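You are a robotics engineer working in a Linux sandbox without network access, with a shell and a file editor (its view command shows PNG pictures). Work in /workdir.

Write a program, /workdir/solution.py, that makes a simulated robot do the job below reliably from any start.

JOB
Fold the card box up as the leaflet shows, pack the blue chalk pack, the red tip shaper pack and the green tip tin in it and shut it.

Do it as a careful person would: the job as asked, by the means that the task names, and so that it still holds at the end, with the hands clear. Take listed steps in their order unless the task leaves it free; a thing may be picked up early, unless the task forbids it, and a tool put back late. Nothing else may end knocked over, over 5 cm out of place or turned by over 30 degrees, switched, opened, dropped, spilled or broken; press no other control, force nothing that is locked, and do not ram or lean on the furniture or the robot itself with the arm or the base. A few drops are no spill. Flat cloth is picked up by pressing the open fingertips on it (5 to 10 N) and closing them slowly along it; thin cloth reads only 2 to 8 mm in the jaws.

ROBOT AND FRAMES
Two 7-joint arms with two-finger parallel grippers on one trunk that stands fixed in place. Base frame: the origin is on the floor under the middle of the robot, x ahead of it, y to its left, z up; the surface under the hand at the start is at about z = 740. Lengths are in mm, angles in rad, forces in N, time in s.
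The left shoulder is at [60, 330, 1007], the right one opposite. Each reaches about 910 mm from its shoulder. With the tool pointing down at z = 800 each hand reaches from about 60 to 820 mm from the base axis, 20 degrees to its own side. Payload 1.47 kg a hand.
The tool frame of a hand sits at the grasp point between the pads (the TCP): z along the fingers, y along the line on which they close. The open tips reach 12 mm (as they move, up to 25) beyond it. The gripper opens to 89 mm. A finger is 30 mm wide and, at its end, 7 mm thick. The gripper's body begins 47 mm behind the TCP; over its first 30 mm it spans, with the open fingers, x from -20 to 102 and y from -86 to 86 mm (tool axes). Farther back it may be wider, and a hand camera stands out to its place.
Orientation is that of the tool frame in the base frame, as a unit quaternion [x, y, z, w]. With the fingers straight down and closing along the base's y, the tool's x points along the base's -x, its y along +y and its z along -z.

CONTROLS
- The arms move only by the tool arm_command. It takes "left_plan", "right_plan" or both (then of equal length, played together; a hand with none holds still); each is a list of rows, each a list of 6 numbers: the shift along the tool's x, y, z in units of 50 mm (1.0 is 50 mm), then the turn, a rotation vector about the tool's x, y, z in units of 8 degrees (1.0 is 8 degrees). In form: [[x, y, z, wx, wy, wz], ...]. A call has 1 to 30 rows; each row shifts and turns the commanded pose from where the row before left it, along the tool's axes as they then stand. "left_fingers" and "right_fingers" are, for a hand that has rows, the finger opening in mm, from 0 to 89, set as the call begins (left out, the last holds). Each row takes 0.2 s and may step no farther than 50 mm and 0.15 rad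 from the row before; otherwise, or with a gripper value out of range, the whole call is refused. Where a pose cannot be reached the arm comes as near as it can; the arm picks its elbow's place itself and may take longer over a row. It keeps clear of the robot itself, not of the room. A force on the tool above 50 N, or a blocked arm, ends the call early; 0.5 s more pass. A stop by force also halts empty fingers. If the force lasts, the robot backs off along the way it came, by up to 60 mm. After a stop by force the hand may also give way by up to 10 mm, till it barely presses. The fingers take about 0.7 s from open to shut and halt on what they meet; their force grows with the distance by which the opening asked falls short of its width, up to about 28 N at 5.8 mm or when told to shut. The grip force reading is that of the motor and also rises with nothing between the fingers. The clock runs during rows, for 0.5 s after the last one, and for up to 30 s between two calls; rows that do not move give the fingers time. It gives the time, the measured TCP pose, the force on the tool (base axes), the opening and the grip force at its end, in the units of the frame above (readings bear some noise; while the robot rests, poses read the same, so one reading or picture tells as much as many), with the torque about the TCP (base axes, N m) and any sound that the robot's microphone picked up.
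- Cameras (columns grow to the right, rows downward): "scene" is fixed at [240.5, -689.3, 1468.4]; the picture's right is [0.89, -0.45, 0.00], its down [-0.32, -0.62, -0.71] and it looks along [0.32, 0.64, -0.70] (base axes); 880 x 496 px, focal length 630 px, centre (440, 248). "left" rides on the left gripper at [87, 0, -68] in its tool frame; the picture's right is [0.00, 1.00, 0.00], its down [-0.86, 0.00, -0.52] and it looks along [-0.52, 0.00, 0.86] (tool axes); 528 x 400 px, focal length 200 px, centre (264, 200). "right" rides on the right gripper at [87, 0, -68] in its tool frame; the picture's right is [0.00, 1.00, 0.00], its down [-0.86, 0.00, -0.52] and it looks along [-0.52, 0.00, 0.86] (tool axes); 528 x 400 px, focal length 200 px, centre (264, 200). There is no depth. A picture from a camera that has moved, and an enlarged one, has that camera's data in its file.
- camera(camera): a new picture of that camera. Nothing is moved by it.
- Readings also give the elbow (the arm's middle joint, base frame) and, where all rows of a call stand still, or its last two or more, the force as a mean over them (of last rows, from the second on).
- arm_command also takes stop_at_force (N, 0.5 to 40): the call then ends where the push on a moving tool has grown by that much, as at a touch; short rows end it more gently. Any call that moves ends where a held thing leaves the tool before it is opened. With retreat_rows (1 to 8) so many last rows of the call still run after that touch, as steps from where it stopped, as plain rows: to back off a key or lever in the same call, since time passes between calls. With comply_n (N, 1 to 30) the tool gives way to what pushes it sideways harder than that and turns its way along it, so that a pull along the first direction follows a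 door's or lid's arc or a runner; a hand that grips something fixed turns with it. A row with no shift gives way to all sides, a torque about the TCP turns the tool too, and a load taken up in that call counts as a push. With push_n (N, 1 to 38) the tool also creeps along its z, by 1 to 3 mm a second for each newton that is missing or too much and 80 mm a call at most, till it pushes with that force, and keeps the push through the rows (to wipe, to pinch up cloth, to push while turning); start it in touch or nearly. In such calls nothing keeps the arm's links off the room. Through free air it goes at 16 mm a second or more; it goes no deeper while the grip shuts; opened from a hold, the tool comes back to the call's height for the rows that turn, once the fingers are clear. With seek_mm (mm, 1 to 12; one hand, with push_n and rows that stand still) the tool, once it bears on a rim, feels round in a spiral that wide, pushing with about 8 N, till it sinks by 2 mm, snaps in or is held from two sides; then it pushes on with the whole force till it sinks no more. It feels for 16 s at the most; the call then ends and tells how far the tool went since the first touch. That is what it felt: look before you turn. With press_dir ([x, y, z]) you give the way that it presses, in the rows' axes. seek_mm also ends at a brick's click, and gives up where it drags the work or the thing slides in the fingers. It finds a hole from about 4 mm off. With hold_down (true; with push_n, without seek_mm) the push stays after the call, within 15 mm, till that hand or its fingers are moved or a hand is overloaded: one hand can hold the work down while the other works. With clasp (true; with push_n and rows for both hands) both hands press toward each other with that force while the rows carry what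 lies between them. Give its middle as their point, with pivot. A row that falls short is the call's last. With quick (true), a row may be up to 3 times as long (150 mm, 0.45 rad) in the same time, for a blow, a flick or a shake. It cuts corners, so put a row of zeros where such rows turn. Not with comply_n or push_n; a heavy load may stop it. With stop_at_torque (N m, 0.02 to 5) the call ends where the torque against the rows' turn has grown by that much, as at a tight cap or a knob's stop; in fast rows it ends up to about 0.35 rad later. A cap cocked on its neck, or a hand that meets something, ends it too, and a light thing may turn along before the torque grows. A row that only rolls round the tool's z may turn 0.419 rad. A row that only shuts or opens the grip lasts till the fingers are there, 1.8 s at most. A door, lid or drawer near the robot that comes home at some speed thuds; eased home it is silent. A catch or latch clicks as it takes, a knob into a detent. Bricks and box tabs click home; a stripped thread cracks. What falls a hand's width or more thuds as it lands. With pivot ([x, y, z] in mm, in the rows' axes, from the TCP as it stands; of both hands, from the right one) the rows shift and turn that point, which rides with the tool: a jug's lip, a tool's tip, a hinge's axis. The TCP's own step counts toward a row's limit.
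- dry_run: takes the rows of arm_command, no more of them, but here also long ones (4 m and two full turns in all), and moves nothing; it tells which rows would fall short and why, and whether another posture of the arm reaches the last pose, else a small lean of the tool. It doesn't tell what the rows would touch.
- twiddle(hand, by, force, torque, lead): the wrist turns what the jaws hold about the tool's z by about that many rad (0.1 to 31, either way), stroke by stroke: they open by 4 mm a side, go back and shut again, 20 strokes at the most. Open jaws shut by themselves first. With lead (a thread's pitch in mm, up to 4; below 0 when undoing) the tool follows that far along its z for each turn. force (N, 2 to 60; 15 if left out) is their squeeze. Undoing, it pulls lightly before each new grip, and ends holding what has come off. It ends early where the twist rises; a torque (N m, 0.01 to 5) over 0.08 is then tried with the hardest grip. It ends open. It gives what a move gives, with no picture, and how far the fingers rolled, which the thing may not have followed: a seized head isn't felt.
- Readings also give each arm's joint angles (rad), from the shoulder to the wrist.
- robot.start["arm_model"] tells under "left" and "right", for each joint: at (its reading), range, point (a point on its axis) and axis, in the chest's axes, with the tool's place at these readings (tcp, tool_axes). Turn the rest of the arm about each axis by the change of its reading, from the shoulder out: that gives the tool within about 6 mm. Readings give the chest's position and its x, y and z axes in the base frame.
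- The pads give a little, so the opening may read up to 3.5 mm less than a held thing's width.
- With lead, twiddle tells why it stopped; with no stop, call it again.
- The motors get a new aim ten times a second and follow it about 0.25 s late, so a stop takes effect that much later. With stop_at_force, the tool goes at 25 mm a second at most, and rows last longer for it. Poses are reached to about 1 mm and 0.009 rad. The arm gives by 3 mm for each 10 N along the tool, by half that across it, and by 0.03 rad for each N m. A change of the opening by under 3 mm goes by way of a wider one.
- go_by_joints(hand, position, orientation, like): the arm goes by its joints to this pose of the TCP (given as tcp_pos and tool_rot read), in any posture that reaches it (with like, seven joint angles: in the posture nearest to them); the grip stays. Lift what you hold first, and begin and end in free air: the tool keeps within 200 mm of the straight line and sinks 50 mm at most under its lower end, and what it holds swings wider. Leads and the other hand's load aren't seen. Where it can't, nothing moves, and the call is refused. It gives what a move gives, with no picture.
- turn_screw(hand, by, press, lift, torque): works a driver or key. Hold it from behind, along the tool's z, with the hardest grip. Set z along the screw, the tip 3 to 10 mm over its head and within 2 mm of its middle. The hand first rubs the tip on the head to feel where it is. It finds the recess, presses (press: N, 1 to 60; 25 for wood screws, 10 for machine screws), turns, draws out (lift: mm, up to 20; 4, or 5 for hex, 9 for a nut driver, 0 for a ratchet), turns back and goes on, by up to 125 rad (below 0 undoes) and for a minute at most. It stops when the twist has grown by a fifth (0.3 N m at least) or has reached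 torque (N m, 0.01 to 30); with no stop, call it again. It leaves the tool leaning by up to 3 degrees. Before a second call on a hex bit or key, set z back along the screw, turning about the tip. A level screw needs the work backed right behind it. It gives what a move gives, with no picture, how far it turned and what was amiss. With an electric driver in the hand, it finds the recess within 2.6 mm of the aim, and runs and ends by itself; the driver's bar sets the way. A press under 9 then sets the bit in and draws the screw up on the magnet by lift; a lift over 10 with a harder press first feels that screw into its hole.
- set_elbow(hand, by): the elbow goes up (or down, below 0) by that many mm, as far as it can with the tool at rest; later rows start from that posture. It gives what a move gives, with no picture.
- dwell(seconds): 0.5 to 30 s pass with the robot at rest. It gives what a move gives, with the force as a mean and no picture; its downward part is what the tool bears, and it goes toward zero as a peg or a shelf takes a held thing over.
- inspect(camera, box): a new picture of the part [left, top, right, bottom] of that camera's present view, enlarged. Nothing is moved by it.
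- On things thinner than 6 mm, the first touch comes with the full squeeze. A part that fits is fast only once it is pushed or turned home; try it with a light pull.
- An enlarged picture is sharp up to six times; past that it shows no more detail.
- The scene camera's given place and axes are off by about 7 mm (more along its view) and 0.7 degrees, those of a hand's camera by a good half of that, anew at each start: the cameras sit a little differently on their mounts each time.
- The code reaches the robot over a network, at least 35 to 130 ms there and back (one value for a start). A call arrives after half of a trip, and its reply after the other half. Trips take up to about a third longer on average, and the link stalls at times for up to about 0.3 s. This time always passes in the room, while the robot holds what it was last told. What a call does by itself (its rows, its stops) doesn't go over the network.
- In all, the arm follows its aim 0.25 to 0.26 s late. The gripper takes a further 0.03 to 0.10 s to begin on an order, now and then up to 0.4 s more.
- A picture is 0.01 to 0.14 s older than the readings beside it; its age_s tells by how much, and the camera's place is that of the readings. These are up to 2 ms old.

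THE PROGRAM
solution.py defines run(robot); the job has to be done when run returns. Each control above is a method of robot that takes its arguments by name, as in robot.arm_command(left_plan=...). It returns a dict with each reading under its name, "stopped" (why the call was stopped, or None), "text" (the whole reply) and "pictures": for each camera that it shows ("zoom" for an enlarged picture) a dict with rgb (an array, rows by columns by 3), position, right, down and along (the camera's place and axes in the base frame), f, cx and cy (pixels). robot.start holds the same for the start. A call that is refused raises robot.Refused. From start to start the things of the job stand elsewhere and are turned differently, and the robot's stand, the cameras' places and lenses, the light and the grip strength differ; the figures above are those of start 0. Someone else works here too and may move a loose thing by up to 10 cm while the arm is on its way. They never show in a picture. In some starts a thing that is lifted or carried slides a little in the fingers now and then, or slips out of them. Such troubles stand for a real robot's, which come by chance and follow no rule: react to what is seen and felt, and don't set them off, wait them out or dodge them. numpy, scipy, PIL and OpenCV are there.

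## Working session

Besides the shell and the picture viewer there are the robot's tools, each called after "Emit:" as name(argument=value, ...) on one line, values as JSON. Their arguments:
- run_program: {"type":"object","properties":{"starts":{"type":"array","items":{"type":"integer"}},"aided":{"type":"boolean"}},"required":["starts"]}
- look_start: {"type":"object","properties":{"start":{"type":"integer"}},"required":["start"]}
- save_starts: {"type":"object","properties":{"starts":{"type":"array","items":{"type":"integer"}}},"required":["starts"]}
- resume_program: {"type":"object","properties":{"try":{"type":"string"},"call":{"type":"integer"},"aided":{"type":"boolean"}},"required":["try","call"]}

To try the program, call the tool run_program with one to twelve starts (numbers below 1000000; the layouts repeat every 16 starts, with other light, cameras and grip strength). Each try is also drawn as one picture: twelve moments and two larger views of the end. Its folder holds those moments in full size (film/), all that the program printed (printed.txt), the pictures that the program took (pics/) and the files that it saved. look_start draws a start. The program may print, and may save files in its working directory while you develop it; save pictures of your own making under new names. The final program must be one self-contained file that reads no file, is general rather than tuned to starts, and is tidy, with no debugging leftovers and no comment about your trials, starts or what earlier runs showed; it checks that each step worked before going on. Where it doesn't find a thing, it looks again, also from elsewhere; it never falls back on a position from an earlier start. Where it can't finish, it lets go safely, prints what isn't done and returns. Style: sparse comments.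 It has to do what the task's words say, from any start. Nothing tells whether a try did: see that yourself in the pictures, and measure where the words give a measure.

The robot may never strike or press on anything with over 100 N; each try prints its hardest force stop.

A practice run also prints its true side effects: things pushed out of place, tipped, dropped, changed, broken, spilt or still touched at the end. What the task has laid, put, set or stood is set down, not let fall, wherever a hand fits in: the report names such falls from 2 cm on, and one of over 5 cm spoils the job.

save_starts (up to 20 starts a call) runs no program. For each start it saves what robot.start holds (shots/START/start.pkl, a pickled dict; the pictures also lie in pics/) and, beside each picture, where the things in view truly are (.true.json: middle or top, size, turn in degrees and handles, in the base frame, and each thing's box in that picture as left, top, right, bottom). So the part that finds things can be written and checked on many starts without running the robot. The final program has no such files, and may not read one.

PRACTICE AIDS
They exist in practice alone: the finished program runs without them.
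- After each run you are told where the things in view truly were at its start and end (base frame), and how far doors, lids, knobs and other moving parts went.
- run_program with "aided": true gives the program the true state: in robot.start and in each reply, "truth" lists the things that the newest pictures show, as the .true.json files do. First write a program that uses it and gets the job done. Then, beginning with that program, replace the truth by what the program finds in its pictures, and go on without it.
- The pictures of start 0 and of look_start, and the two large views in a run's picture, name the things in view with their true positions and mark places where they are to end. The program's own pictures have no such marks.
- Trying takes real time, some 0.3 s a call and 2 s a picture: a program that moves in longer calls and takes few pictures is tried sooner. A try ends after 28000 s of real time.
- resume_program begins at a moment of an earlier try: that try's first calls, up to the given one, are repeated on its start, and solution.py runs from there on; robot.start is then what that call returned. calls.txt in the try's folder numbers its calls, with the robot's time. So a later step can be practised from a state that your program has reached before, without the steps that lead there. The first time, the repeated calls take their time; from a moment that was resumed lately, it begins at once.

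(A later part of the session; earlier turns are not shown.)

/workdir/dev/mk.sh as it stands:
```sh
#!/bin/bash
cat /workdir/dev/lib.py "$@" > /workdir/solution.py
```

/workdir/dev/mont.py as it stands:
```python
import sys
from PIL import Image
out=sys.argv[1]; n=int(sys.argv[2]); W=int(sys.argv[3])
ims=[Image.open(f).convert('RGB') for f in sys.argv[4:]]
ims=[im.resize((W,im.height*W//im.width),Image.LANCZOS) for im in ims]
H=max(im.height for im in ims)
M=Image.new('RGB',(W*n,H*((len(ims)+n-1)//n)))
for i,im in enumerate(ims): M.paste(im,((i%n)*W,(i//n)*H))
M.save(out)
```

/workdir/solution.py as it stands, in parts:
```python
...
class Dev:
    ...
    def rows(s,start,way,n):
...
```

```bash
cd /workdir
cat > dev/lib.py <<'E'
import numpy as np, pickle, cv2
from PIL import Image
from scipy.spatial.transform import Rotation as Rot
np.set_printoptions(precision=1,suppress=True,linewidth=200)
A=lambda *x:np.array(x,float)
SHORT={'left side':'LS','right side':'RS','left front ear':'LFE','right front ear':'RFE','left back ear':'LBE','right back ear':'RBE','front wall':'FW','wall top':'WT','inner wall':'IW','back wall':'BW','lid':'LID','left lid wing':'LW','right lid wing':'RW','lid flap':'FL'}
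HAND={1:'right',-1:'left'}
U,V,Z=np.eye(3)
sin=lambda a:np.sin(np.radians(a))
cos=lambda a:np.cos(np.radians(a))
def turn(axis,deg): return Rot.from_rotvec(np.radians(deg)*np.array(axis,float))
def ori(cam,lean=None,deg=0):
    x=np.array(cam,float);R=Rot.from_matrix(np.stack([x,np.cross(-Z,x),-Z],1))
    if lean is None: return R
    ax=np.cross(Z,lean);return turn(ax/np.linalg.norm(ax),deg)*R
def tipz(w): return 12+np.sqrt(55**2-(w/2-9)**2)-42.04
def at(P,R,loc): return (np.array(P,float)-R.apply(loc),R)
def padpt(R,side,w): return A(0,np.sign(R.apply(V)@side)*w/2,tipz(w))
class Dev:
    def __init__(s,robot):
        s.rb=robot;s.r=robot.start;s.n=0
        s.T={};s.take(robot.start)
        if 'left_tcp_pos' not in s.r: s.r=robot.dwell(seconds=0.5)
        s.cmd={h:s.meas(h) for h in HAND}
        s.take(s.r);s.V=1
    def take(s,r):
        for t in r.get('truth') or []: s.T[t['name']]=t
        s.fresh={t['name'] for t in r.get('truth') or []}
    def setbox(s,pose=None):
        if pose is None:
            b=s.T['card box'];pose=(b['centre'][0],b['centre'][1],np.radians(b['yaw']))
        s.c=A(pose[0],pose[1],740);s.Rb=Rot.from_euler('z',pose[2])
    def meas(s,h): return np.array(s.r[HAND[h]+'_tcp_pos']),Rot.from_quat(s.r[HAND[h]+'_tool_rot'])
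    def pose(s,h): p,R=s.meas(h);return s.tob(p),s.Rb.inv()*R
    def pt(s,h,loc): p,R=s.pose(h);return p+R.apply(loc)
    def force(s,h): return s.Rb.inv().apply(s.r[HAND[h]+'_ft_force'])
    def tob(s,p): return s.Rb.inv().apply(np.array(p)-s.c)
    def go(s,ways,w={},step=40,rstep=0.13,tag=None,loaded=False,**kw):
        W={}
        for h,way in ways.items():
            if isinstance(way,tuple): way=[way]
            W[h]=[(s.c+s.Rb.apply(np.array(p,float)),s.Rb*R) for p,R in way]
            if not loaded: s.cmd[h]=s.meas(h)
        m=max(len(x) for x in W.values());n=[1]*m
        for h,way in W.items():
            way+=[way[-1]]*(m-len(way))
            p0,R0=s.cmd[h]
            for i,(p,R) in enumerate(way):
                n[i]=max(n[i],int(np.ceil(max(np.linalg.norm(p-p0)/step,(R0.inv()*R).magnitude()/rstep))));p0,R0=p,R
        P={}
        for h,way in W.items():
            p0,R0=s.cmd[h];P[h]=[]
            for (p,R),k in zip(way,n):
                rv=(R0.inv()*R).as_rotvec()
                P[h]+=[(p0+(p-p0)*i/k,R0*Rot.from_rotvec(rv*i/k)) for i in range(1,k+1)];p0,R0=p,R
        for i in range(0,sum(n),30):
            a={}
            for h in P:
                p0,R0=s.cmd[h];rows=[]
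                for p,R in P[h][i:i+30]:
                    rows.append([float(x) for x in list(R0.inv().apply(p-p0)/50)+list((R0.inv()*R).as_rotvec()/np.radians(8))]);p0,R0=p,R
                a[HAND[h]+'_plan']=rows;s.cmd[h]=(p0,R0)
                if h in w:a[HAND[h]+'_fingers']=float(w[h])
            s.r=s.rb.arm_command(**a,**kw);s.take(s.r)
            if s.r['stopped']:break
        for h in P:
            if s.r['stopped'] or 'push_n' in kw or 'comply_n' in kw: s.cmd[h]=s.meas(h)
        err=max(np.linalg.norm(s.meas(h)[0]-W[h][-1][0]) for h in W)
        odd=(s.r['stopped'] and 'stop_at_force' not in kw) or (err>6 and not loaded and not s.r['stopped'] and 'push_n' not in kw) or any(k in s.r['text'] for k in('click','thud','crack','short'))
        if (tag and s.V) or odd: s.log(tag,list(W),{h:x[-1] for h,x in W.items()})
        return s.r
    def settle(s,ways,**kw):
        s.go(ways,**kw)
        for k in range(2):
            last={h:(x if isinstance(x,tuple) else x[-1]) for h,x in ways.items()}
            if max(np.linalg.norm(s.pose(h)[0]-x[0]) for h,x in last.items())<1.3:break
            s.go(last)
    def swing(s,h,p,R,w=None):
        """Go to a pose, rolling the wrist the way that stays within its range."""
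        p0,R0=s.pose(h)
        def head(Q):
            x=(s.Rb*Q).apply(U);a=np.degrees(np.arctan2(x[1],x[0]))*h
            return ((a+140)%360-140)*h
        a0,a1=head(R0),head(R);n=int(abs(a1-a0)/30)+1
        rest=((turn(Z,a1-a0)*R0).inv()*R).as_rotvec()
        way=[(p0+(np.array(p)-p0)*i/n,turn(Z,(a1-a0)*i/n)*R0*Rot.from_rotvec(rest*i/n)) for i in range(1,n+1)]
        return way
    def ang(s):
        o=' '.join(f"{v}={s.T['card box '+k]['now']:.0f}" for k,v in SHORT.items() if 'card box '+k in s.fresh and abs(s.T['card box '+k]['now'])>1.5 and (s.show is None or v in s.show))
        if 'card box' in s.fresh:
            b=s.T['card box'];c=s.tob(b['centre']);o+=f" b({c[0]:.0f},{c[1]:.0f},{c[2]:.0f},{b['yaw']:.0f},t{b['tilt']})"
        return o
    show=None
    def log(s,tag,hands=(),aim=None):
        o=f"{s.r['time_s']:.0f}s {tag}:"
        f=lambda x:','.join(f'{a:.0f}' for a in x)
        for h in hands:
            p,R=s.meas(h)
            o+=f" {HAND[h][0].upper()}({f(s.tob(p))}) F({f(s.force(h))}) w{s.r[HAND[h]+'_grip_width']:.0f}"
            if aim:
                e=np.linalg.norm(p-aim[h][0]);ea=np.degrees((R.inv()*aim[h][1]).magnitude())
                if e>3 or ea>1.5:o+=f' E{e:.0f}/{ea:.0f}'
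        if s.r['stopped']:o+=' STOP '+str(s.r['stopped'])[11:70]
        for l in s.r['text'].split('\n'):
            if any(k in l for k in('sound','click','thud','crack','short')): o+=' ['+l[:150]+']'
        print(o,'|',s.ang())
    def pic(s,cam,name=None,box=None):
        r=s.rb.camera(camera=cam) if box is None else s.rb.inspect(camera=cam,box=box)
        s.take(r);s.n+=1
        p=list(r['pictures'].values())[0]
        name=name or cam
        Image.fromarray(p['rgb']).save(f'v{s.n:02d}_{name}.png');pickle.dump((p,r.get('truth')),open(f'v{s.n:02d}_{name}.pkl','wb'))
        return p
    def wait(s,t): s.r=s.rb.dwell(seconds=t);s.take(s.r)
E
cat > dev/ops.py <<'E'
def hold(d,h,P,R,force=22):
    tip=A(0,0,tipz(0))
    low=max(abs(R.apply(U)[2])*13+abs(R.apply(V)[2])*6.5,0)
    P=A(P[0],P[1],3+low)
    d.go({h:d.swing(h,*at(P+Z*110,R,tip))},w={h:0})
    d.go({h:at(P+Z*6,R,tip)})
    d.go({h:at(P-Z*6,R,tip)},stop_at_force=3,step=3)
    d.go({h:[d.pose(h)]*8},push_n=force,hold_down=True,press_dir=[float(x) for x in R.inv().apply(-Z)],tag='hold')
def rise(d,h,z=130,w=None):
    p,R=d.pose(h);d.go({h:(A(p[0],p[1],max(z,p[2])),R)},w={} if w is None else {h:w})
def pad_lift(d,h,hinge,out,length,cam,upto,w=80,pre=8):
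    """Raise a flat panel by the friction of one pad on its edge."""
    R=ori(cam,out,3);pad=padpt(R,out,w);H=A(hinge[0],hinge[1],0)
    E=H+out*length
    d.go({h:d.swing(h,*at(E+out*7+Z*90,R,pad))},w={h:w})
    d.settle({h:at(E+out*7+Z*6,R,pad)})
    d.go({h:at(E+out*7-Z*6,R,pad)},stop_at_force=3,step=2)
    z=d.pt(h,pad)[2]
    d.go({h:at(E-out*pre+Z*(z-1.5),R,pad)},step=3,loaded=True,tag='edge')
    way=[]
    for a in np.arange(3,upto+.1,3):
        b=a-min(2*a,12)
        way.append(at(H+Z*(z-1)+length*(out*cos(a)+Z*sin(a))-pre*(out*cos(b)+Z*sin(b)),ori(cam,out,3-min(a,7)),pad))
    d.go({h:way},loaded=True,tag='lift')
    return pad
def fold_side(d,s):
    out=U*s
    hold(d,-s,(-s*25,40),ori(V,A(-s*0.6,0.8,0),24))
    pad_lift(d,s,(s*86.5,-10),out,43.2,V,54)
    p,R=d.pose(s);d.go({s:[(p+out*14-Z*6,R),(p+out*30+Z*50,R)]},tag='rel')
    R=ori(V,out,25);tip=padpt(R,out,0)*A(0,0,1)-R.inv().apply(turn(np.cross(Z,out),25).apply(out))*6.5
    H=A(s*86.5,-10,1.5)
    arc=lambda a,r:H+r*(out*cos(a)+Z*sin(a))+1.5*(out*sin(a)-Z*cos(a))
    d.go({s:at(H+out*56+Z*55,R,tip)},w={s:0})
    d.settle({s:at(H+out*52+Z*7,R,tip)})
    d.go({s:[at(H+out*40+Z*8,R,tip)]+[at(arc(a,r),R,tip) for a,r in((25,34),(35,32),(50,30),(65,30),(80,30),(95,30),(110,30),(125,30),(140,30))]},step=8,tag='140')
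    for a in (155,165,175):
        d.go({s:at(arc(a,32)+Z*(a-140)*0.1,R,tip)},loaded=True,tag=str(a))
    d.go({s:[at(arc(a,r),R,tip) for a,r in((150,32),(120,34),(90,36),(65,38),(60,60),(70,100))]},step=10,tag='side')
E
cat > dev/e5.py <<'E'
def run(robot):
    d=Dev(robot);d.setbox()
    d.go({h:d.swing(h,A(h*190,0,230),ori(V)) for h in HAND},tag='home')
    d.pic('scene')
    for s in (1,-1):
        d.setbox()
        fold_side(d,s)
        d.go({s:(A(s*190,0,150),ori(V))})
        rise(d,-s);d.go({-s:(A(-s*190,0,150),ori(V))},tag='done')
    d.pic('scene')
E
dev/mk.sh dev/ops.py dev/e5.py
```

```text
(no output)
```

Emit:
run_program(starts=[13], aided=true)

```text
start 13: the program ran to its end; ended at 86 s after 49 calls; force stops 0; side effects: none; picture: runs/011_start13/film.png
truly, at the start (base frame, mm): card box middle [537.0, 64.0, 741.0], turned -79.0 degrees; blue chalk pack middle [553.0, 269.0, 752.0], turned -137.0 degrees; card box inside top [539.0, 64.0, 743.0], turned -79.0 degrees; red tip shaper pack middle [636.0, 319.0, 750.0], turned 173.0 degrees; green tip tin middle [536.0, -125.0, 749.0], turned -7.0 degrees; card box right front ear middle [469.0, -59.0, 741.0], turned to -0.0 degrees (shut 90.0, open 0.0); card box right side middle [557.0, -42.0, 741.0], turned to 0.0 degrees (shut 90.0, open 0.0); card box wall top middle [426.0, 43.0, 741.0], turned to -0.0 degrees (shut 90.0, open 0.0); card box front wall middle [451.0, 47.0, 741.0], turned to -0.0 degrees (shut 90.0, open 0.0); card box inner wall middle [402.0, 38.0, 741.0], turned to 0.0 degrees (shut 90.0, open 0.0); card box left front ear middle [429.0, 153.0, 741.0], turned to -0.0 degrees (shut 90.0, open 0.0); card box left side middle [517.0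, 170.0, 741.0], turned to 0.0 degrees (shut 90.0, open 0.0); card box right back ear middle [644.0, -26.0, 741.0], turned to 0.0 degrees (shut 90.0, open 0.0); card box back wall middle [624.0, 80.0, 741.0], turned to -0.0 degrees (shut 90.0, open 0.0); card box left back ear middle [604.0, 186.0, 741.0], turned to 0.0 degrees (shut 90.0, open 0.0); card box right lid wing middle [727.0, 0.0, 741.0], turned to 0.0 degrees (shut 90.0, open 0.0)
truly, at the end (base frame, mm): card box middle [547.0, 66.0, 741.0], turned -79.0 degrees; blue chalk pack middle [553.0, 269.0, 752.0], turned -137.0 degrees; card box inside top [548.0, 66.0, 743.0], turned -79.0 degrees; red tip shaper pack middle [636.0, 319.0, 750.0], turned 173.0 degrees; green tip tin middle [604.0, -103.0, 749.0], turned -3.0 degrees; card box left side middle [526.0, 172.0, 742.0], turned to 0.1 degrees (shut 90.0, open 0.0); card box right side middle [568.0, -40.0, 742.0], turned to 0.2 degrees (shut 90.0, open 0.0); card box left front ear middle [437.0, 154.0, 742.0], turned to -0.0 degrees (shut 90.0, open 0.0); card box right front ear middle [479.0, -58.0, 742.0], turned to -0.0 degrees (shut 90.0, open 0.0); card box left back ear middle [612.0, 189.0, 742.0], turned to 0.2 degrees (shut 90.0, open 0.0); card box right back ear middle [653.0, -23.0, 742.0], turned to 0.2 degrees (shut 90.0, open 0.0); card box right lid wing middle [736.0, 4.0, 742.0], turned to 0.0 degrees (shut 90.0, open 0.0); card box left lid wing middle [698.0, 196.0, 742.0], turned to 0.0 degrees (shut 90.0, open 0.0); card box front wall middle [460.0, 49.0, 742.0], turned to 0.1 degrees (shut 90.0, open 0.0); card box back wall middle [633.0, 83.0, 742.0], turned to 0.1 degrees (shut 90.0, open 0.0); card box wall top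 middle [436.0, 44.0, 742.0], turned to -0.0 degrees (shut 90.0, open 0.0)
truly, parts that move: card box right front ear turns from 90 (shut) to 0 (open) degrees: -0 at the start, -0 to -0 on the way, -0 at the end; card box right side turns from 90 (shut) to 0 (open) degrees: 0 at the start, 0 to 0.2 on the way, 0.2 at the end; card box wall top turns from 90 (shut) to 0 (open) degrees: -0 at the start, -0 to -0 on the way, -0 at the end; card box front wall turns from 90 (shut) to 0 (open) degrees: -0 at the start, -0 to 0.1 on the way, 0.1 at the end; card box inner wall turns from 90 (shut) to 0 (open) degrees: 0 at the start, 0 to 0 on the way, -0 at the end; card box left front ear turns from 90 (shut) to 0 (open) degrees: -0 at the start, -0 to -0 on the way, -0 at the end; card box left side turns from 90 (shut) to 0 (open) degrees: 0 at the start, 0 to 0.2 on the way, 0.1 at the end; card box right back ear turns from 90 (shut) to 0 (open) degrees: 0 at the start, 0 to 0.2 on the way, 0.2 at the end
6s home: R(191,-0,231) F(0,0,1) w89 L(-190,-0,230) F(-1,-1,-0) w88 |  b(0,0,1,-79,t0)
13s hold: L(-31,51,30) F(-3,-6,22) w0 |  b(0,2,1,-79,t0)
20s edge: R(90,-12,17) F(9,-3,4) w82 E7/1 |  b(1,3,1,-79,t0)
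25s lift: R(66,-11,41) F(1,0,-1) w81 |  b(-1,4,1,-80,t0)
26s rel: R(94,-9,89) F(0,0,0) w81 E3/0 |  b(-1,4,1,-80,t0)
33s 140: R(81,-10,41) F(1,-1,0) w0 |  b(-1,4,1,-80,t0)
34s 155: R(75,-10,37) F(-1,-1,-1) w0 |  b(-1,4,1,-80,t0)
35s 165: R(73,-10,33) F(-0,1,0) w0 |  b(-1,4,1,-80,t0)
36s 175: R(73,-10,28) F(-1,-0,0) w0 |  b(-1,4,1,-80,t0)
40s side: R(137,-10,114) F(-0,-0,-0) w0 |  b(-1,4,1,-80,t0)
42s None: L(-31,49,118) F(-1,-1,1) w0 E13/1 |  b(-1,3,2,-80,t0)
44s done: L(-189,5,152) F(-0,1,1) w0 E6/0 |  b(-1,3,2,-80,t0)
52s hold: R(30,52,29) F(3,-8,22) w0 E3/1 |  b(-1,3,1,-80,t0)
60s edge: L(-89,-9,16) F(-11,-3,6) w82 E7/1 |  b(-1,5,1,-80,t0)
64s lift: L(-65,-8,41) F(-0,1,1) w80 |  b(1,7,1,-79,t0)
66s rel: L(-96,-9,90) F(-0,-1,0) w80 |  b(1,7,1,-79,t0)
74s 140: L(-81,-8,43) F(-0,-1,1) w0 |  b(1,7,1,-79,t0)
75s 155: L(-75,-8,39) F(-0,-0,-1) w0 |  b(1,7,1,-79,t0)
76s 165: L(-74,-8,34) F(-1,-0,0) w0 |  b(1,7,1,-79,t0)
76s 175: L(-72,-8,29) F(0,0,1) w0 |  b(1,7,1,-79,t0)
80s side: L(-140,-10,116) F(-0,-0,-0) w0 |  b(1,7,1,-79,t0)
83s None: R(30,49,113) F(0,0,-1) w0 E19/1 |  b(1,7,1,-79,t0)
86s done: R(190,8,150) F(0,-1,-1) w0 E8/0 |  b(1,7,1,-79,t0)
```

```bash
cd /workdir; cat > dev/e6.py <<'E'
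def run(robot):
    d=Dev(robot);d.setbox();d.V=0
    d.go({h:d.swing(h,A(h*190,0,230),ori(V)) for h in HAND},tag='home')
    d.pic('scene')
    s=1;out=U;h=1
    hold(d,-s,(-s*25,40),ori(V,A(-s*0.6,0.8,0),24))
    first=True
    for k,(w,t0,rate,pre,beta,dz) in enumerate([(80,3,1,8,12,1.5),(80,3,1,5,12,1.5),(80,3,1,12,12,1.5),(80,3,0,8,0,1.5),(80,10,0,8,0,1.5),(80,10,0,8,12,1.5),(80,20,0,8,0,1.5),(40,8,0,8,0,1.5)]):
        R=ori(V,out,t0);pad=padpt(R,out,w);H=A(86.5,-10,0);E=H+out*43.2
        if first: d.go({h:d.swing(h,*at(E+out*7+Z*90,R,pad))},w={h:w});first=False
        d.go({h:at(E+out*7+Z*20,R,pad)},w={h:w})
        d.settle({h:at(E+out*7+Z*6,R,pad)})
        d.go({h:at(E+out*7-Z*6,R,pad)},stop_at_force=3,step=2)
        z=d.pt(h,pad)[2]
        d.go({h:at(E-out*pre+Z*(z-dz),R,pad)},step=3,loaded=True)
        o=f'{(w,t0,rate,pre,beta,dz)} z0={z:.1f} '
        def st(): P=d.pt(h,pad);F=d.force(h);return f"[{P[0]:.1f},{P[2]:.1f} F{F[0]:.0f},{F[2]:.0f} a{d.T['card box right side']['now']:.1f}]"
        o+=st()
        if k==0: d.pic('right','c',box=[290,200,390,276])
        for a in (3,6,9,12):
            b=a-min(2*a,beta)
            d.go({h:at(H+Z*(z-1)+43.2*(out*cos(a)+Z*sin(a))-pre*(out*cos(b)+Z*sin(b)),ori(V,out,t0-rate*min(a,7)),pad)},loaded=True)
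            o+=st()
            if k==0: d.pic('right','c',box=[290,200,390,276])
        print(o,d.r['stopped'] or '')
        d.go({h:at(E+out*7+Z*8,R,pad)},loaded=True)
E
dev/mk.sh dev/ops.py dev/e6.py
```

```text
(no output)
```

Emit:
run_program(starts=[14], aided=true)

```text
start 14: the program ran to its end; ended at 95 s after 86 calls; force stops 0; side effects: care box is still touched; picture: runs/012_start14/film.png
truly, at the start (base frame, mm): card box middle [613.0, -32.0, 741.0], turned -86.0 degrees; blue chalk pack middle [677.0, 196.0, 752.0], turned -4.0 degrees; card box inside top [614.0, -32.0, 743.0], turned -86.0 degrees; red tip shaper pack middle [511.0, 206.0, 750.0], turned 64.0 degrees; green tip tin middle [521.0, -265.0, 749.0], turned 164.0 degrees; card box right front ear middle [530.0, -146.0, 741.0], turned to -0.0 degrees (shut 90.0, open 0.0); card box right side middle [620.0, -140.0, 741.0], turned to 0.0 degrees (shut 90.0, open 0.0); card box inner wall middle [475.0, -41.0, 741.0], turned to 0.0 degrees (shut 90.0, open 0.0); card box wall top middle [500.0, -39.0, 741.0], turned to -0.0 degrees (shut 90.0, open 0.0); card box front wall middle [525.0, -38.0, 741.0], turned to -0.0 degrees (shut 90.0, open 0.0); card box left front ear middle [515.0, 70.0, 741.0], turned to -0.0 degrees (shut 90.0, open 0.0); screw-on tip middle [586.0, -425.0, 755.0], turned -90.0 degrees; cracked ferrule middle [633.0, -425.0, 759.0], turned -90.0 degrees; card box right back ear middle [707.0, -133.0, 741.0], turned to 0.0 degrees (shut 90.0, open 0.0); card box left side middle [605.0, 76.0, 741.0], turned to 0.0 degrees (shut 90.0, open 0.0); tip parts board middle [608.0, -450.0, 747.0], turned -90.0 degrees
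truly, at the end (base frame, mm): card box middle [616.0, -31.0, 741.0], turned -88.0 degrees; blue chalk pack middle [677.0, 196.0, 752.0], turned -4.0 degrees; card box inside top [617.0, -31.0, 743.0], turned -88.0 degrees; red tip shaper pack middle [511.0, 206.0, 750.0], turned 64.0 degrees; green tip tin middle [521.0, -265.0, 749.0], turned 164.0 degrees; card box right side middle [620.0, -139.0, 742.0], turned to 0.6 degrees (shut 90.0, open 0.0); card box back wall middle [704.0, -27.0, 742.0], turned to 0.2 degrees (shut 90.0, open 0.0); card box right front ear middle [530.0, -142.0, 742.0], turned to -0.0 degrees (shut 90.0, open 0.0); card box left back ear middle [699.0, 81.0, 742.0], turned to 0.2 degrees (shut 90.0, open 0.0); card box left side middle [611.0, 78.0, 742.0], turned to 0.2 degrees (shut 90.0, open 0.0); card box right back ear middle [708.0, -135.0, 742.0], turned to 0.2 degrees (shut 90.0, open 0.0); card box lid middle [787.0, -23.0, 742.0], turned to -0.2 degrees (shut 90.0, open 0.0); card box front wall middle [528.0, -34.0, 742.0], turned to -0.0 degrees (shut 90.0, open 0.0); card box left lid wing middle [785.0, 75.0, 742.0], turned to 0.0 degrees (shut 90.0, open 0.0); card box left front ear middle [521.0, 74.0, 742.0], turned to -0.0 degrees (shut 90.0, open 0.0); card box wall top middle [503.0, -35.0, 742.0], turned to -0.0 degrees (shut 90.0, open 0.0)
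truly, parts that move: card box right front ear turns from 90 (shut) to 0 (open) degrees: -0 at the start, -0 to -0 on the way, -0 at the end; card box right side turns from 90 (shut) to 0 (open) degrees: 0 at the start, 0 to 11.7 on the way, 0.6 at the end; card box inner wall turns from 90 (shut) to 0 (open) degrees: 0 at the start, 0 to 0 on the way, -0 at the end; card box wall top turns from 90 (shut) to 0 (open) degrees: -0 at the start, -0 to -0 on the way, -0 at the end; card box front wall turns from 90 (shut) to 0 (open) degrees: -0 at the start, -0 to -0 on the way, -0 at the end; card box left front ear turns from 90 (shut) to 0 (open) degrees: -0 at the start, -0 to -0 on the way, -0 at the end; card box right back ear turns from 90 (shut) to 0 (open) degrees: 0 at the start, 0 to 0.2 on the way, 0.2 at the end; card box left side turns from 90 (shut) to 0 (open) degrees: 0 at the start, 0 to 0.2 on the way, 0.2 at the end
8s None: L(-45,46,149) F(0,0,-1) w0 E17/2 [left hand out of reach, approached as far as the arm can: row 5 (row 5: the arm is stretched; short by 15.0 mm and 0.035 rad)] |  b(0,0,1,-86,t0)
(80, 3, 1, 8, 12, 1.5) z0=0.6 [128.8,0.1 F6,2 a0.0][128.7,3.0 F8,2 a4.3][128.3,6.5 F7,2 a8.5][128.0,7.7 F6,4 a10.2][127.9,8.3 F8,2 a10.9] 
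25s None: R(97,-9,25) F(-1,1,-0) w79 STOP row 1 (right hand): the held thing left the tool; the comma |  b(0,3,1,-86,t0)
(80, 3, 1, 5, 12, 1.5) z0=0.8 [129.2,0.3 F4,2 a0.3][128.9,3.2 F4,4 a4.1][128.5,6.5 F6,3 a8.8][128.1,7.9 F6,1 a10.5][128.2,8.3 F6,1 a11.0] 
35s None: R(94,-11,23) F(0,0,0) w79 E5/1 STOP row 1 (right hand): the held thing left the tool; the comma |  b(0,3,1,-87,t0)
(80, 3, 1, 12, 12, 1.5) z0=1.0 [127.8,-0.2 F12,5 a0.0][127.3,3.3 F11,2 a4.7][126.8,7.3 F9,3 a10.0][126.5,8.0 F11,4 a11.1][126.3,8.4 F11,2 a11.7] 
44s None: R(95,-9,25) F(-0,1,0) w80 E3/1 STOP row 1 (right hand): the held thing left the tool; the comma |  b(-1,3,1,-87,t0)
(80, 3, 0, 8, 0, 1.5) z0=0.8 [127.7,0.3 F6,3 a0.5][128.0,1.2 F5,0 a1.4][127.6,1.7 F7,-1 a2.5][127.5,4.0 F7,-1 a5.1][127.3,6.2 F5,-1 a8.2] 
(80, 10, 0, 8, 0, 1.5) z0=1.4 [126.9,0.7 F7,4 a0.5][127.1,1.0 F8,0 a0.7][126.9,2.5 F6,-1 a3.0][126.6,4.1 F7,-2 a4.9][126.4,5.9 F7,-1 a7.3] 
(80, 10, 0, 8, 12, 1.5) z0=1.2 [127.0,0.9 F6,3 a0.5][127.1,2.5 F4,-0 a2.7][127.0,4.8 F5,-2 a5.7][126.8,5.6 F5,-1 a7.0][126.2,7.3 F6,-2 a9.1] 
(80, 20, 0, 8, 0, 1.5) z0=2.3 [124.4,3.5 F3,4 a-0.0][123.4,4.6 F1,4 a-0.0][122.3,5.2 F1,2 a0.0][121.2,6.6 F-1,-1 a0.1][121.2,8.7 F0,0 a0.1] 
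(40, 8, 0, 8, 0, 1.5) z0=1.0 [126.8,0.8 F6,3 a0.1][126.8,1.1 F6,1 a0.4][126.7,2.3 F6,-1 a1.8][126.2,3.8 F5,-0 a4.1][126.4,5.6 F5,-1 a6.4]
```

```bash
cd /workdir/runs/012_start14;  python3 ../../dev/mont.py ../../view/m.png 3 500 v01*png v02*.png v03*png v04*png v05*png v06*png
```

```text
(no output)
```

View /workdir/view/m.png

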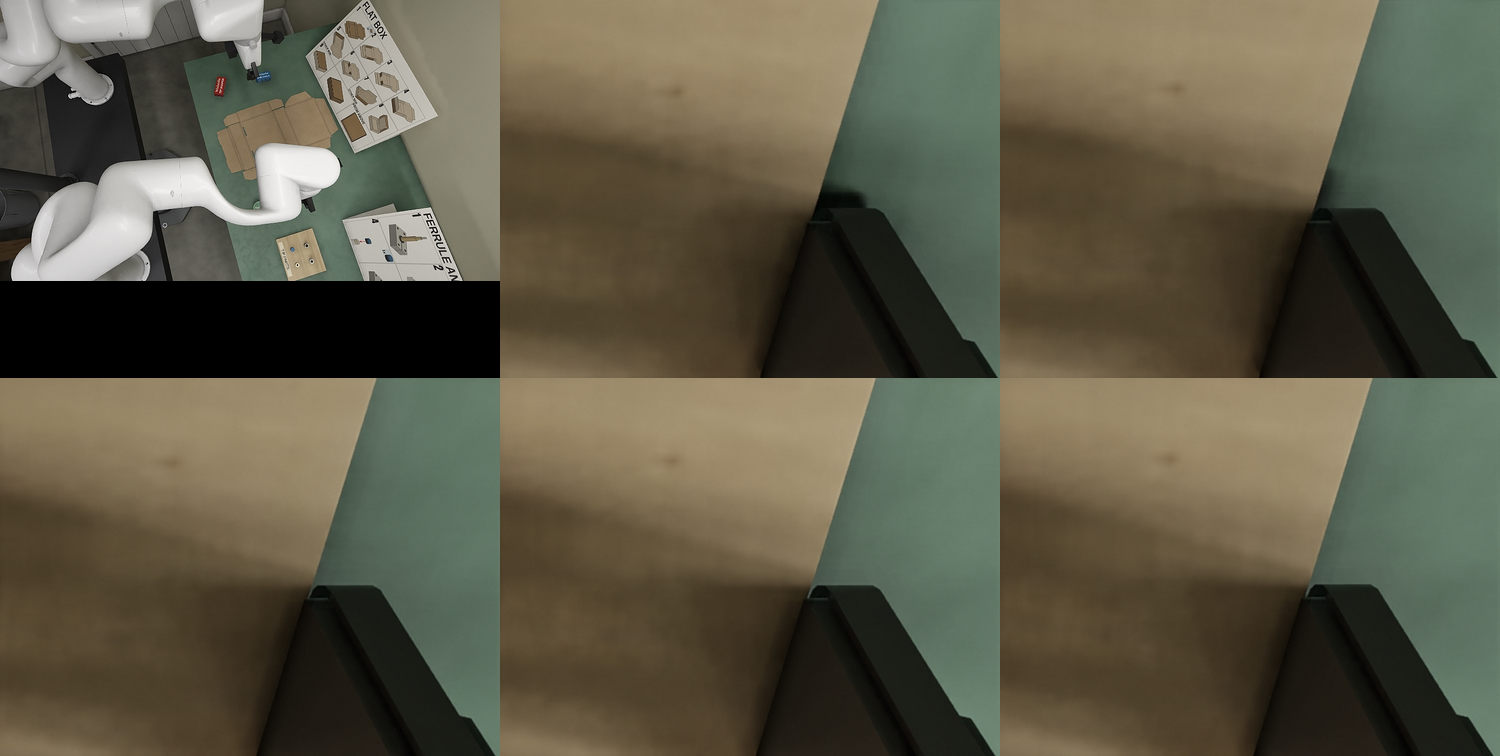

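```bash
cd /workdir; cat > dev/e6.py <<'E'
def run(robot):
    d=Dev(robot);d.setbox();d.V=0
    d.go({h:d.swing(h,A(h*190,0,230),ori(V)) for h in HAND},tag='home')
    d.pic('scene')
    for h,tests in((1,[(80,3,1,7,8,12,[[3,6,9,12]]),(80,3,1,7,8,12,[[3,6,9,12,15,18]]),(80,3,1,7,8,12,[[a] for a in range(6,43,4)])]),
                   (-1,[(40,6,1,99,8,0,[[3,6,9,12]]),(40,6,1,99,8,0,[[3,6,9,12,15,18],[21,24],[27,30],[33,36],[39,42]])])):
      s=h;out=U*s;d.setbox()
      hold(d,-s,(-s*35,40),ori(V,A(-s*0.7,0.7,0),26))
      first=True
      for k,(w,t0,rate,amax,pre,beta,seq) in enumerate(tests):
        R=ori(V,out,t0);pad=padpt(R,out,w);H=A(s*86.5,-10,0);E=H+out*43.2
        if first: d.go({h:d.swing(h,*at(E+out*7+Z*90,R,pad))},w={h:w});first=False
        d.go({h:at(E+out*7+Z*20,R,pad)},w={h:w})
        d.settle({h:at(E+out*7+Z*6,R,pad)})
        d.go({h:at(E+out*7-Z*6,R,pad)},stop_at_force=3,step=2)
        z=d.pt(h,pad)[2]
        d.go({h:at(E-out*pre+Z*(z-1.5),R,pad)},step=3,loaded=True)
        o=f'{(w,t0,rate,pre,beta)} z0={z:.1f} '
        def st(): P=d.pt(h,pad);F=d.force(h);return f"[{P[0]:.1f},{P[2]:.1f} F{F[0]:.0f},{F[2]:.0f} a{d.T['card box '+HAND[h]+' side']['now']:.1f}]"
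        o+=st()
        for q in seq:
            d.go({h:[at(H+Z*(z-1)+43.2*(out*cos(a)+Z*sin(a))-pre*(out*cos(a-min(2*a,beta))+Z*sin(a-min(2*a,beta))),ori(V,out,t0-rate*min(a,amax)),pad) for a in q]},loaded=True)
            o+=st()
        d.go({h:at(E+out*12+Z*12,R,pad)},loaded=True)
        print(o,st())
      rise(d,h);rise(d,-h);d.go({h:(A(h*190,0,150),ori(V)) for h in HAND})
E
sed -i "s/odd=(s.r\['stopped'\] and 'stop_at_force' not in kw)/odd=(s.r['stopped'] and 'stop_at_force' not in kw and s.V)/" dev/lib.py
dev/mk.sh dev/ops.py dev/e6.py
```

```text
(no output)
```

Emit:
run_program(starts=[11], aided=true)

```text
start 11: the program ran to its end; ended at 88 s after 64 calls; force stops 0; side effects: none; picture: runs/013_start11/film.png
truly, at the start (base frame, mm): card box middle [529.0, 9.0, 741.0], turned -78.0 degrees; blue chalk pack middle [512.0, 270.0, 752.0], turned -150.0 degrees; card box inside top [530.0, 9.0, 743.0], turned -78.0 degrees; red tip shaper pack middle [631.0, 245.0, 750.0], turned -20.0 degrees; green tip tin middle [673.0, -188.0, 749.0], turned 111.0 degrees; card box left side middle [507.0, 114.0, 741.0], turned to 0.0 degrees (shut 90.0, open 0.0); card box left front ear middle [418.0, 96.0, 741.0], turned to -0.0 degrees (shut 90.0, open 0.0); card box left back ear middle [592.0, 132.0, 741.0], turned to 0.0 degrees (shut 90.0, open 0.0); card box right front ear middle [462.0, -116.0, 741.0], turned to -0.0 degrees (shut 90.0, open 0.0); card box right side middle [551.0, -97.0, 741.0], turned to 0.0 degrees (shut 90.0, open 0.0); card box inner wall middle [394.0, -20.0, 741.0], turned to 0.0 degrees (shut 90.0, open 0.0); card box wall top middle [418.0, -15.0, 741.0], turned to -0.0 degrees (shut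 90.0, open 0.0); card box front wall middle [442.0, -10.0, 741.0], turned to -0.0 degrees (shut 90.0, open 0.0); card box left lid wing middle [679.0, 140.0, 741.0], turned to 0.0 degrees (shut 90.0, open 0.0); card box back wall middle [615.0, 27.0, 741.0], turned to -0.0 degrees (shut 90.0, open 0.0); card box right back ear middle [637.0, -79.0, 741.0], turned to 0.0 degrees (shut 90.0, open 0.0)
truly, at the end (base frame, mm): card box middle [535.0, 9.0, 741.0], turned -79.0 degrees; blue chalk pack middle [512.0, 270.0, 752.0], turned -150.0 degrees; card box inside top [537.0, 10.0, 743.0], turned -79.0 degrees; red tip shaper pack middle [631.0, 245.0, 750.0], turned -20.0 degrees; green tip tin middle [673.0, -188.0, 749.0], turned 111.0 degrees; card box right side middle [556.0, -97.0, 742.0], turned to 0.2 degrees (shut 90.0, open 0.0); card box left side middle [514.0, 115.0, 743.0], turned to 3.8 degrees (shut 90.0, open 0.0); card box right front ear middle [467.0, -114.0, 742.0], turned to -0.0 degrees (shut 90.0, open 0.0); card box left back ear middle [600.0, 132.0, 743.0], turned to 0.2 degrees (shut 90.0, open 0.0); card box left front ear middle [425.0, 98.0, 743.0], turned to -0.0 degrees (shut 90.0, open 0.0); card box right back ear middle [642.0, -79.0, 742.0], turned to 0.2 degrees (shut 90.0, open 0.0); card box left lid wing middle [686.0, 139.0, 742.0], turned to -0.0 degrees (shut 90.0, open 0.0); card box right lid wing middle [725.0, -53.0, 742.0], turned to 0.0 degrees (shut 90.0, open 0.0); card box front wall middle [448.0, -8.0, 742.0], turned to 0.0 degrees (shut 90.0, open 0.0); card box back wall middle [622.0, 26.0, 742.0], turned to 0.2 degrees (shut 90.0, open 0.0); card box wall top middle [424.0, -13.0, 742.0], turned to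 -0.0 degrees (shut 90.0, open 0.0)
truly, parts that move: card box left side turns from 90 (shut) to 0 (open) degrees: 0 at the start, 0 to 21.3 on the way, 3.8 at the end; card box left front ear turns from 90 (shut) to 0 (open) degrees: -0 at the start, -0 to -0 on the way, -0 at the end; card box left back ear turns from 90 (shut) to 0 (open) degrees: 0 at the start, 0 to 0.2 on the way, 0.2 at the end; card box right front ear turns from 90 (shut) to 0 (open) degrees: -0 at the start, -0 to -0 on the way, -0 at the end; card box right side turns from 90 (shut) to 0 (open) degrees: 0 at the start, 0 to 14.6 on the way, 0.2 at the end; card box inner wall turns from 90 (shut) to 0 (open) degrees: 0 at the start, 0 to 0 on the way, -0 at the end; card box wall top turns from 90 (shut) to 0 (open) degrees: -0 at the start, -0 to -0 on the way, -0 at the end; card box front wall turns from 90 (shut) to 0 (open) degrees: -0 at the start, -0 to -0 on the way, 0 at the end
(80, 3, 1, 8, 12) z0=0.5 [129.7,-0.2 F8,1 a0.1][128.2,7.9 F8,-0 a10.6] [136.6,9.6 F1,0 a0.0]
(80, 3, 1, 8, 12) z0=0.5 [128.6,0.0 F8,2 a0.0][126.8,10.8 F9,-2 a14.6] [140.1,13.0 F1,0 a0.0]
(80, 3, 1, 8, 12) z0=0.5 [127.7,-0.1 F7,2 a0.0][127.1,6.6 F7,4 a9.2][127.0,7.9 F8,2 a10.9][126.9,8.6 F8,-0 a11.7][125.2,10.2 F-1,-0 a0.0][120.4,14.1 F0,-0 a0.0][119.9,16.5 F0,0 a0.0][117.5,18.9 F-0,0 a0.0][116.5,20.4 F-0,0 a0.0][114.6,22.6 F0,-1 a0.0][112.9,24.2 F0,0 a0.0] [141.9,11.6 F0,-0 a0.0]
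52s None: L(-41,48,119) F(1,-1,1) w0 E12/1 |  b(-1,2,2,-80,t0)
(40, 6, 1, 8, 0) z0=1.1 [-128.4,0.5 F-10,7 a0.0][-126.3,7.5 F-8,3 a10.0] [-132.2,10.0 F-3,0 a0.1]
81s None: L(-83,-9,32) F(2,0,3) w40 E2/4 [left hand out of reach, approached as far as the arm can: row 2 (row 2: the arm would meet the other arm; short by 2.0 mm and 0.052 rad)] | LS=4 b(2,4,1,-79,t0)
(40, 6, 1, 8, 0) z0=0.9 [-126.6,0.6 F-10,8 a-0.0][-125.2,11.4 F-9,8 a15.1][-123.6,15.7 F-9,8 a21.3][-117.0,15.6 F-0,1 a3.8][-112.7,21.4 F2,4 a3.8][-112.2,22.9 F2,3 a3.8] [-142.1,8.2 F0,-1 a3.8]
86s None: R(41,45,116) F(0,0,0) w0 E15/1 | LS=4 b(2,4,1,-79,t0)
```

```bash
cd /workdir; cat > dev/e6.py <<'E'
def run(robot):
    d=Dev(robot);d.setbox();d.V=0
    d.go({h:d.swing(h,A(h*190,0,230),ori(V)) for h in HAND},tag='home')
    d.pic('scene')
    for h,(w,t0,rate,amax,pre,seq) in((1,(80,3,0.5,24,14,[[a-2,a] for a in range(4,49,4)])),(-1,(80,3,0,24,14,[[a-2,a] for a in range(4,49,4)]))):
        s=h;out=U*s;d.setbox()
        hold(d,-s,(-s*35,40),ori(V,A(-s*0.7,0.7,0),24),34)
        R=ori(V,out,t0);pad=padpt(R,out,w);H=A(s*86.5,10,0);E=H+out*43.2
        d.go({h:d.swing(h,*at(E+out*7+Z*90,R,pad))},w={h:w})
        d.settle({h:at(E+out*7+Z*6,R,pad)})
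        d.go({h:at(E+out*7-Z*6,R,pad)},stop_at_force=3,step=2)
        z=d.pt(h,pad)[2]
        d.go({h:at(E-out*pre+Z*(z-1.5),R,pad)},step=3,loaded=True)
        o=f'{(w,t0,rate,pre)} z0={z:.1f} '
        def st(): P=d.pt(h,pad);F=d.force(h);return f"[{P[0]:.1f},{P[2]:.1f} F{F[0]:.0f},{F[2]:.0f} a{d.T['card box '+HAND[h]+' side']['now']:.1f}]"
        o+=st()
        for q in seq:
            d.go({h:[at(H+Z*(z-1)+43.2*(out*cos(a)+Z*sin(a))-pre*max(0.4,min(1,1-(a-25)/30))*(out*cos(a-min(2*a,20))+Z*sin(a-min(2*a,20))),ori(V,out,t0-rate*min(a,amax)),pad) for a in q]},loaded=True)
            o+=st()
        d.go({h:at(E+out*12+Z*12,R,pad)},loaded=True)
        print(o,st());d.log('h',[-h])
        d.go({h:at(E+out*30+Z*60,R,pad)})
        rise(d,h);rise(d,-h);d.go({h:(A(h*190,0,150),ori(V)) for h in HAND})
E
dev/mk.sh dev/ops.py dev/e6.py
```

```text
(no output)
```

Emit:
run_program(starts=[11], aided=true)

```text
start 11: the program ran to its end; ended at 74 s after 53 calls; force stops 0; side effects: none; picture: runs/014_start11/film.png
truly, at the start (base frame, mm): card box middle [529.0, 9.0, 741.0], turned -78.0 degrees; blue chalk pack middle [512.0, 270.0, 752.0], turned -150.0 degrees; card box inside top [530.0, 9.0, 743.0], turned -78.0 degrees; red tip shaper pack middle [631.0, 245.0, 750.0], turned -20.0 degrees; green tip tin middle [673.0, -188.0, 749.0], turned 111.0 degrees; card box left side middle [507.0, 114.0, 741.0], turned to 0.0 degrees (shut 90.0, open 0.0); card box left front ear middle [418.0, 96.0, 741.0], turned to -0.0 degrees (shut 90.0, open 0.0); card box left back ear middle [592.0, 132.0, 741.0], turned to 0.0 degrees (shut 90.0, open 0.0); card box right front ear middle [462.0, -116.0, 741.0], turned to -0.0 degrees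 (shut 90.0, open 0.0); card box right side middle [551.0, -97.0, 741.0], turned to 0.0 degrees (shut 90.0, open 0.0); card box inner wall middle [394.0, -20.0, 741.0], turned to 0.0 degrees (shut 90.0, open 0.0); card box wall top middle [418.0, -15.0, 741.0], turned to -0.0 degrees (shut 90.0, open 0.0); card box front wall middle [442.0, -10.0, 741.0], turned to -0.0 degrees (shut 90.0, open 0.0); card box left lid wing middle [679.0, 140.0, 741.0], turned to 0.0 degrees (shut 90.0, open 0.0); card box back wall middle [615.0, 27.0, 741.0], turned to -0.0 degrees (shut 90.0, open 0.0); card box right back ear middle [637.0, -79.0, 741.0], turned to 0.0 degrees (shut 90.0, open 0.0)
truly, at the end (base frame, mm): card box middle [538.0, 7.0, 741.0], turned -78.0 degrees; blue chalk pack middle [512.0, 270.0, 752.0], turned -150.0 degrees; card box inside top [540.0, 8.0, 743.0], turned -78.0 degrees; red tip shaper pack middle [631.0, 245.0, 750.0], turned -20.0 degrees; green tip tin middle [673.0, -188.0, 749.0], turned 111.0 degrees; card box right side middle [560.0, -98.0, 747.0], turned to 13.5 degrees (shut 90.0, open 0.0); card box left side middle [516.0, 113.0, 745.0], turned to 8.1 degrees (shut 90.0, open 0.0); card box right front ear middle [471.0, -116.0, 746.0], turned to -0.0 degrees (shut 90.0, open 0.0); card box left back ear middle [602.0, 130.0, 745.0], turned to 0.2 degrees (shut 90.0, open 0.0); card box right back ear middle [645.0, -80.0, 747.0], turned to 0.1 degrees (shut 90.0, open 0.0); card box left front ear middle [428.0, 94.0, 745.0], turned to -0.0 degrees (shut 90.0, open 0.0); card box left lid wing middle [688.0, 138.0, 742.0], turned to 0.0 degrees (shut 90.0, open 0.0); card box front wall middle [451.0, -11.0, 742.0], turned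 to 0.3 degrees (shut 90.0, open 0.0); card box right lid wing middle [728.0, -53.0, 742.0], turned to 0.0 degrees (shut 90.0, open 0.0); card box back wall middle [624.0, 25.0, 742.0], turned to 0.1 degrees (shut 90.0, open 0.0); card box wall top middle [427.0, -16.0, 742.0], turned to -0.0 degrees (shut 90.0, open 0.0)
truly, parts that move: card box left side turns from 90 (shut) to 0 (open) degrees: 0 at the start, 0 to 27.9 on the way, 8.1 at the end; card box left front ear turns from 90 (shut) to 0 (open) degrees: -0 at the start, -0 to -0 on the way, -0 at the end; card box left back ear turns from 90 (shut) to 0 (open) degrees: 0 at the start, 0 to 0.2 on the way, 0.2 at the end; card box right front ear turns from 90 (shut) to 0 (open) degrees: -0 at the start, -0 to -0 on the way, -0 at the end; card box right side turns from 90 (shut) to 0 (open) degrees: 0 at the start, 0 to 36.4 on the way, 13.5 at the end; card box inner wall turns from 90 (shut) to 0 (open) degrees: 0 at the start, 0 to 0 on the way, 0 at the end; card box wall top turns from 90 (shut) to 0 (open) degrees: -0 at the start, -0 to -0 on the way, -0 at the end; card box front wall turns from 90 (shut) to 0 (open) degrees: -0 at the start, -0 to 0.4 on the way, 0.3 at the end
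(80, 3, 0.5, 14) z0=0.5 [129.3,-0.4 F15,1 a0.1][128.7,3.2 F14,-0 a4.9][128.2,6.3 F13,0 a9.3][127.5,10.0 F13,-0 a14.1][126.9,11.7 F14,-0 a16.7][125.8,14.3 F14,1 a20.4][124.1,17.7 F13,3 a25.5][123.2,19.7 F12,2 a28.5][122.8,21.1 F9,2 a30.4][121.5,23.5 F8,1 a33.6][120.5,25.4 F7,2 a36.4][114.1,27.5 F-0,1 a13.5][111.5,28.9 F0,-0 a13.5] [141.7,12.6 F0,-1 a13.5]
35s h: L(-41,54,29) F(-7,-6,33) w0 | RS=14 b(0,6,1,-80,t0)
38s None: L(-41,48,111) F(0,0,1) w0 E20/1 | RS=14 b(0,5,1,-80,t0)
(80, 3, 0, 14) z0=0.5 [-126.5,-0.9 F-14,4 a0.1][-126.2,0.9 F-12,-0 a2.2][-125.7,3.9 F-11,-1 a6.3][-124.9,6.9 F-12,0 a9.9][-124.2,8.3 F-12,0 a11.9][-123.2,10.9 F-11,-1 a15.4][-122.5,12.5 F-12,0 a17.5][-121.8,14.0 F-10,-0 a20.1][-120.8,17.2 F-9,-0 a24.4][-119.7,19.6 F-8,-1 a27.9][-113.8,24.0 F-1,-1 a8.1][-113.6,26.9 F-0,-0 a8.1][-111.4,28.5 F-1,0 a8.1] [-143.4,9.5 F-1,0 a8.1]
69s h: R(43,56,29) F(6,-5,33) w0 | LS=8 RS=14 b(3,8,1,-78,t0)
72s None: R(40,52,108) F(-0,-1,0) w0 E22/2 | LS=8 RS=14 b(4,3,1,-78,t0)
```

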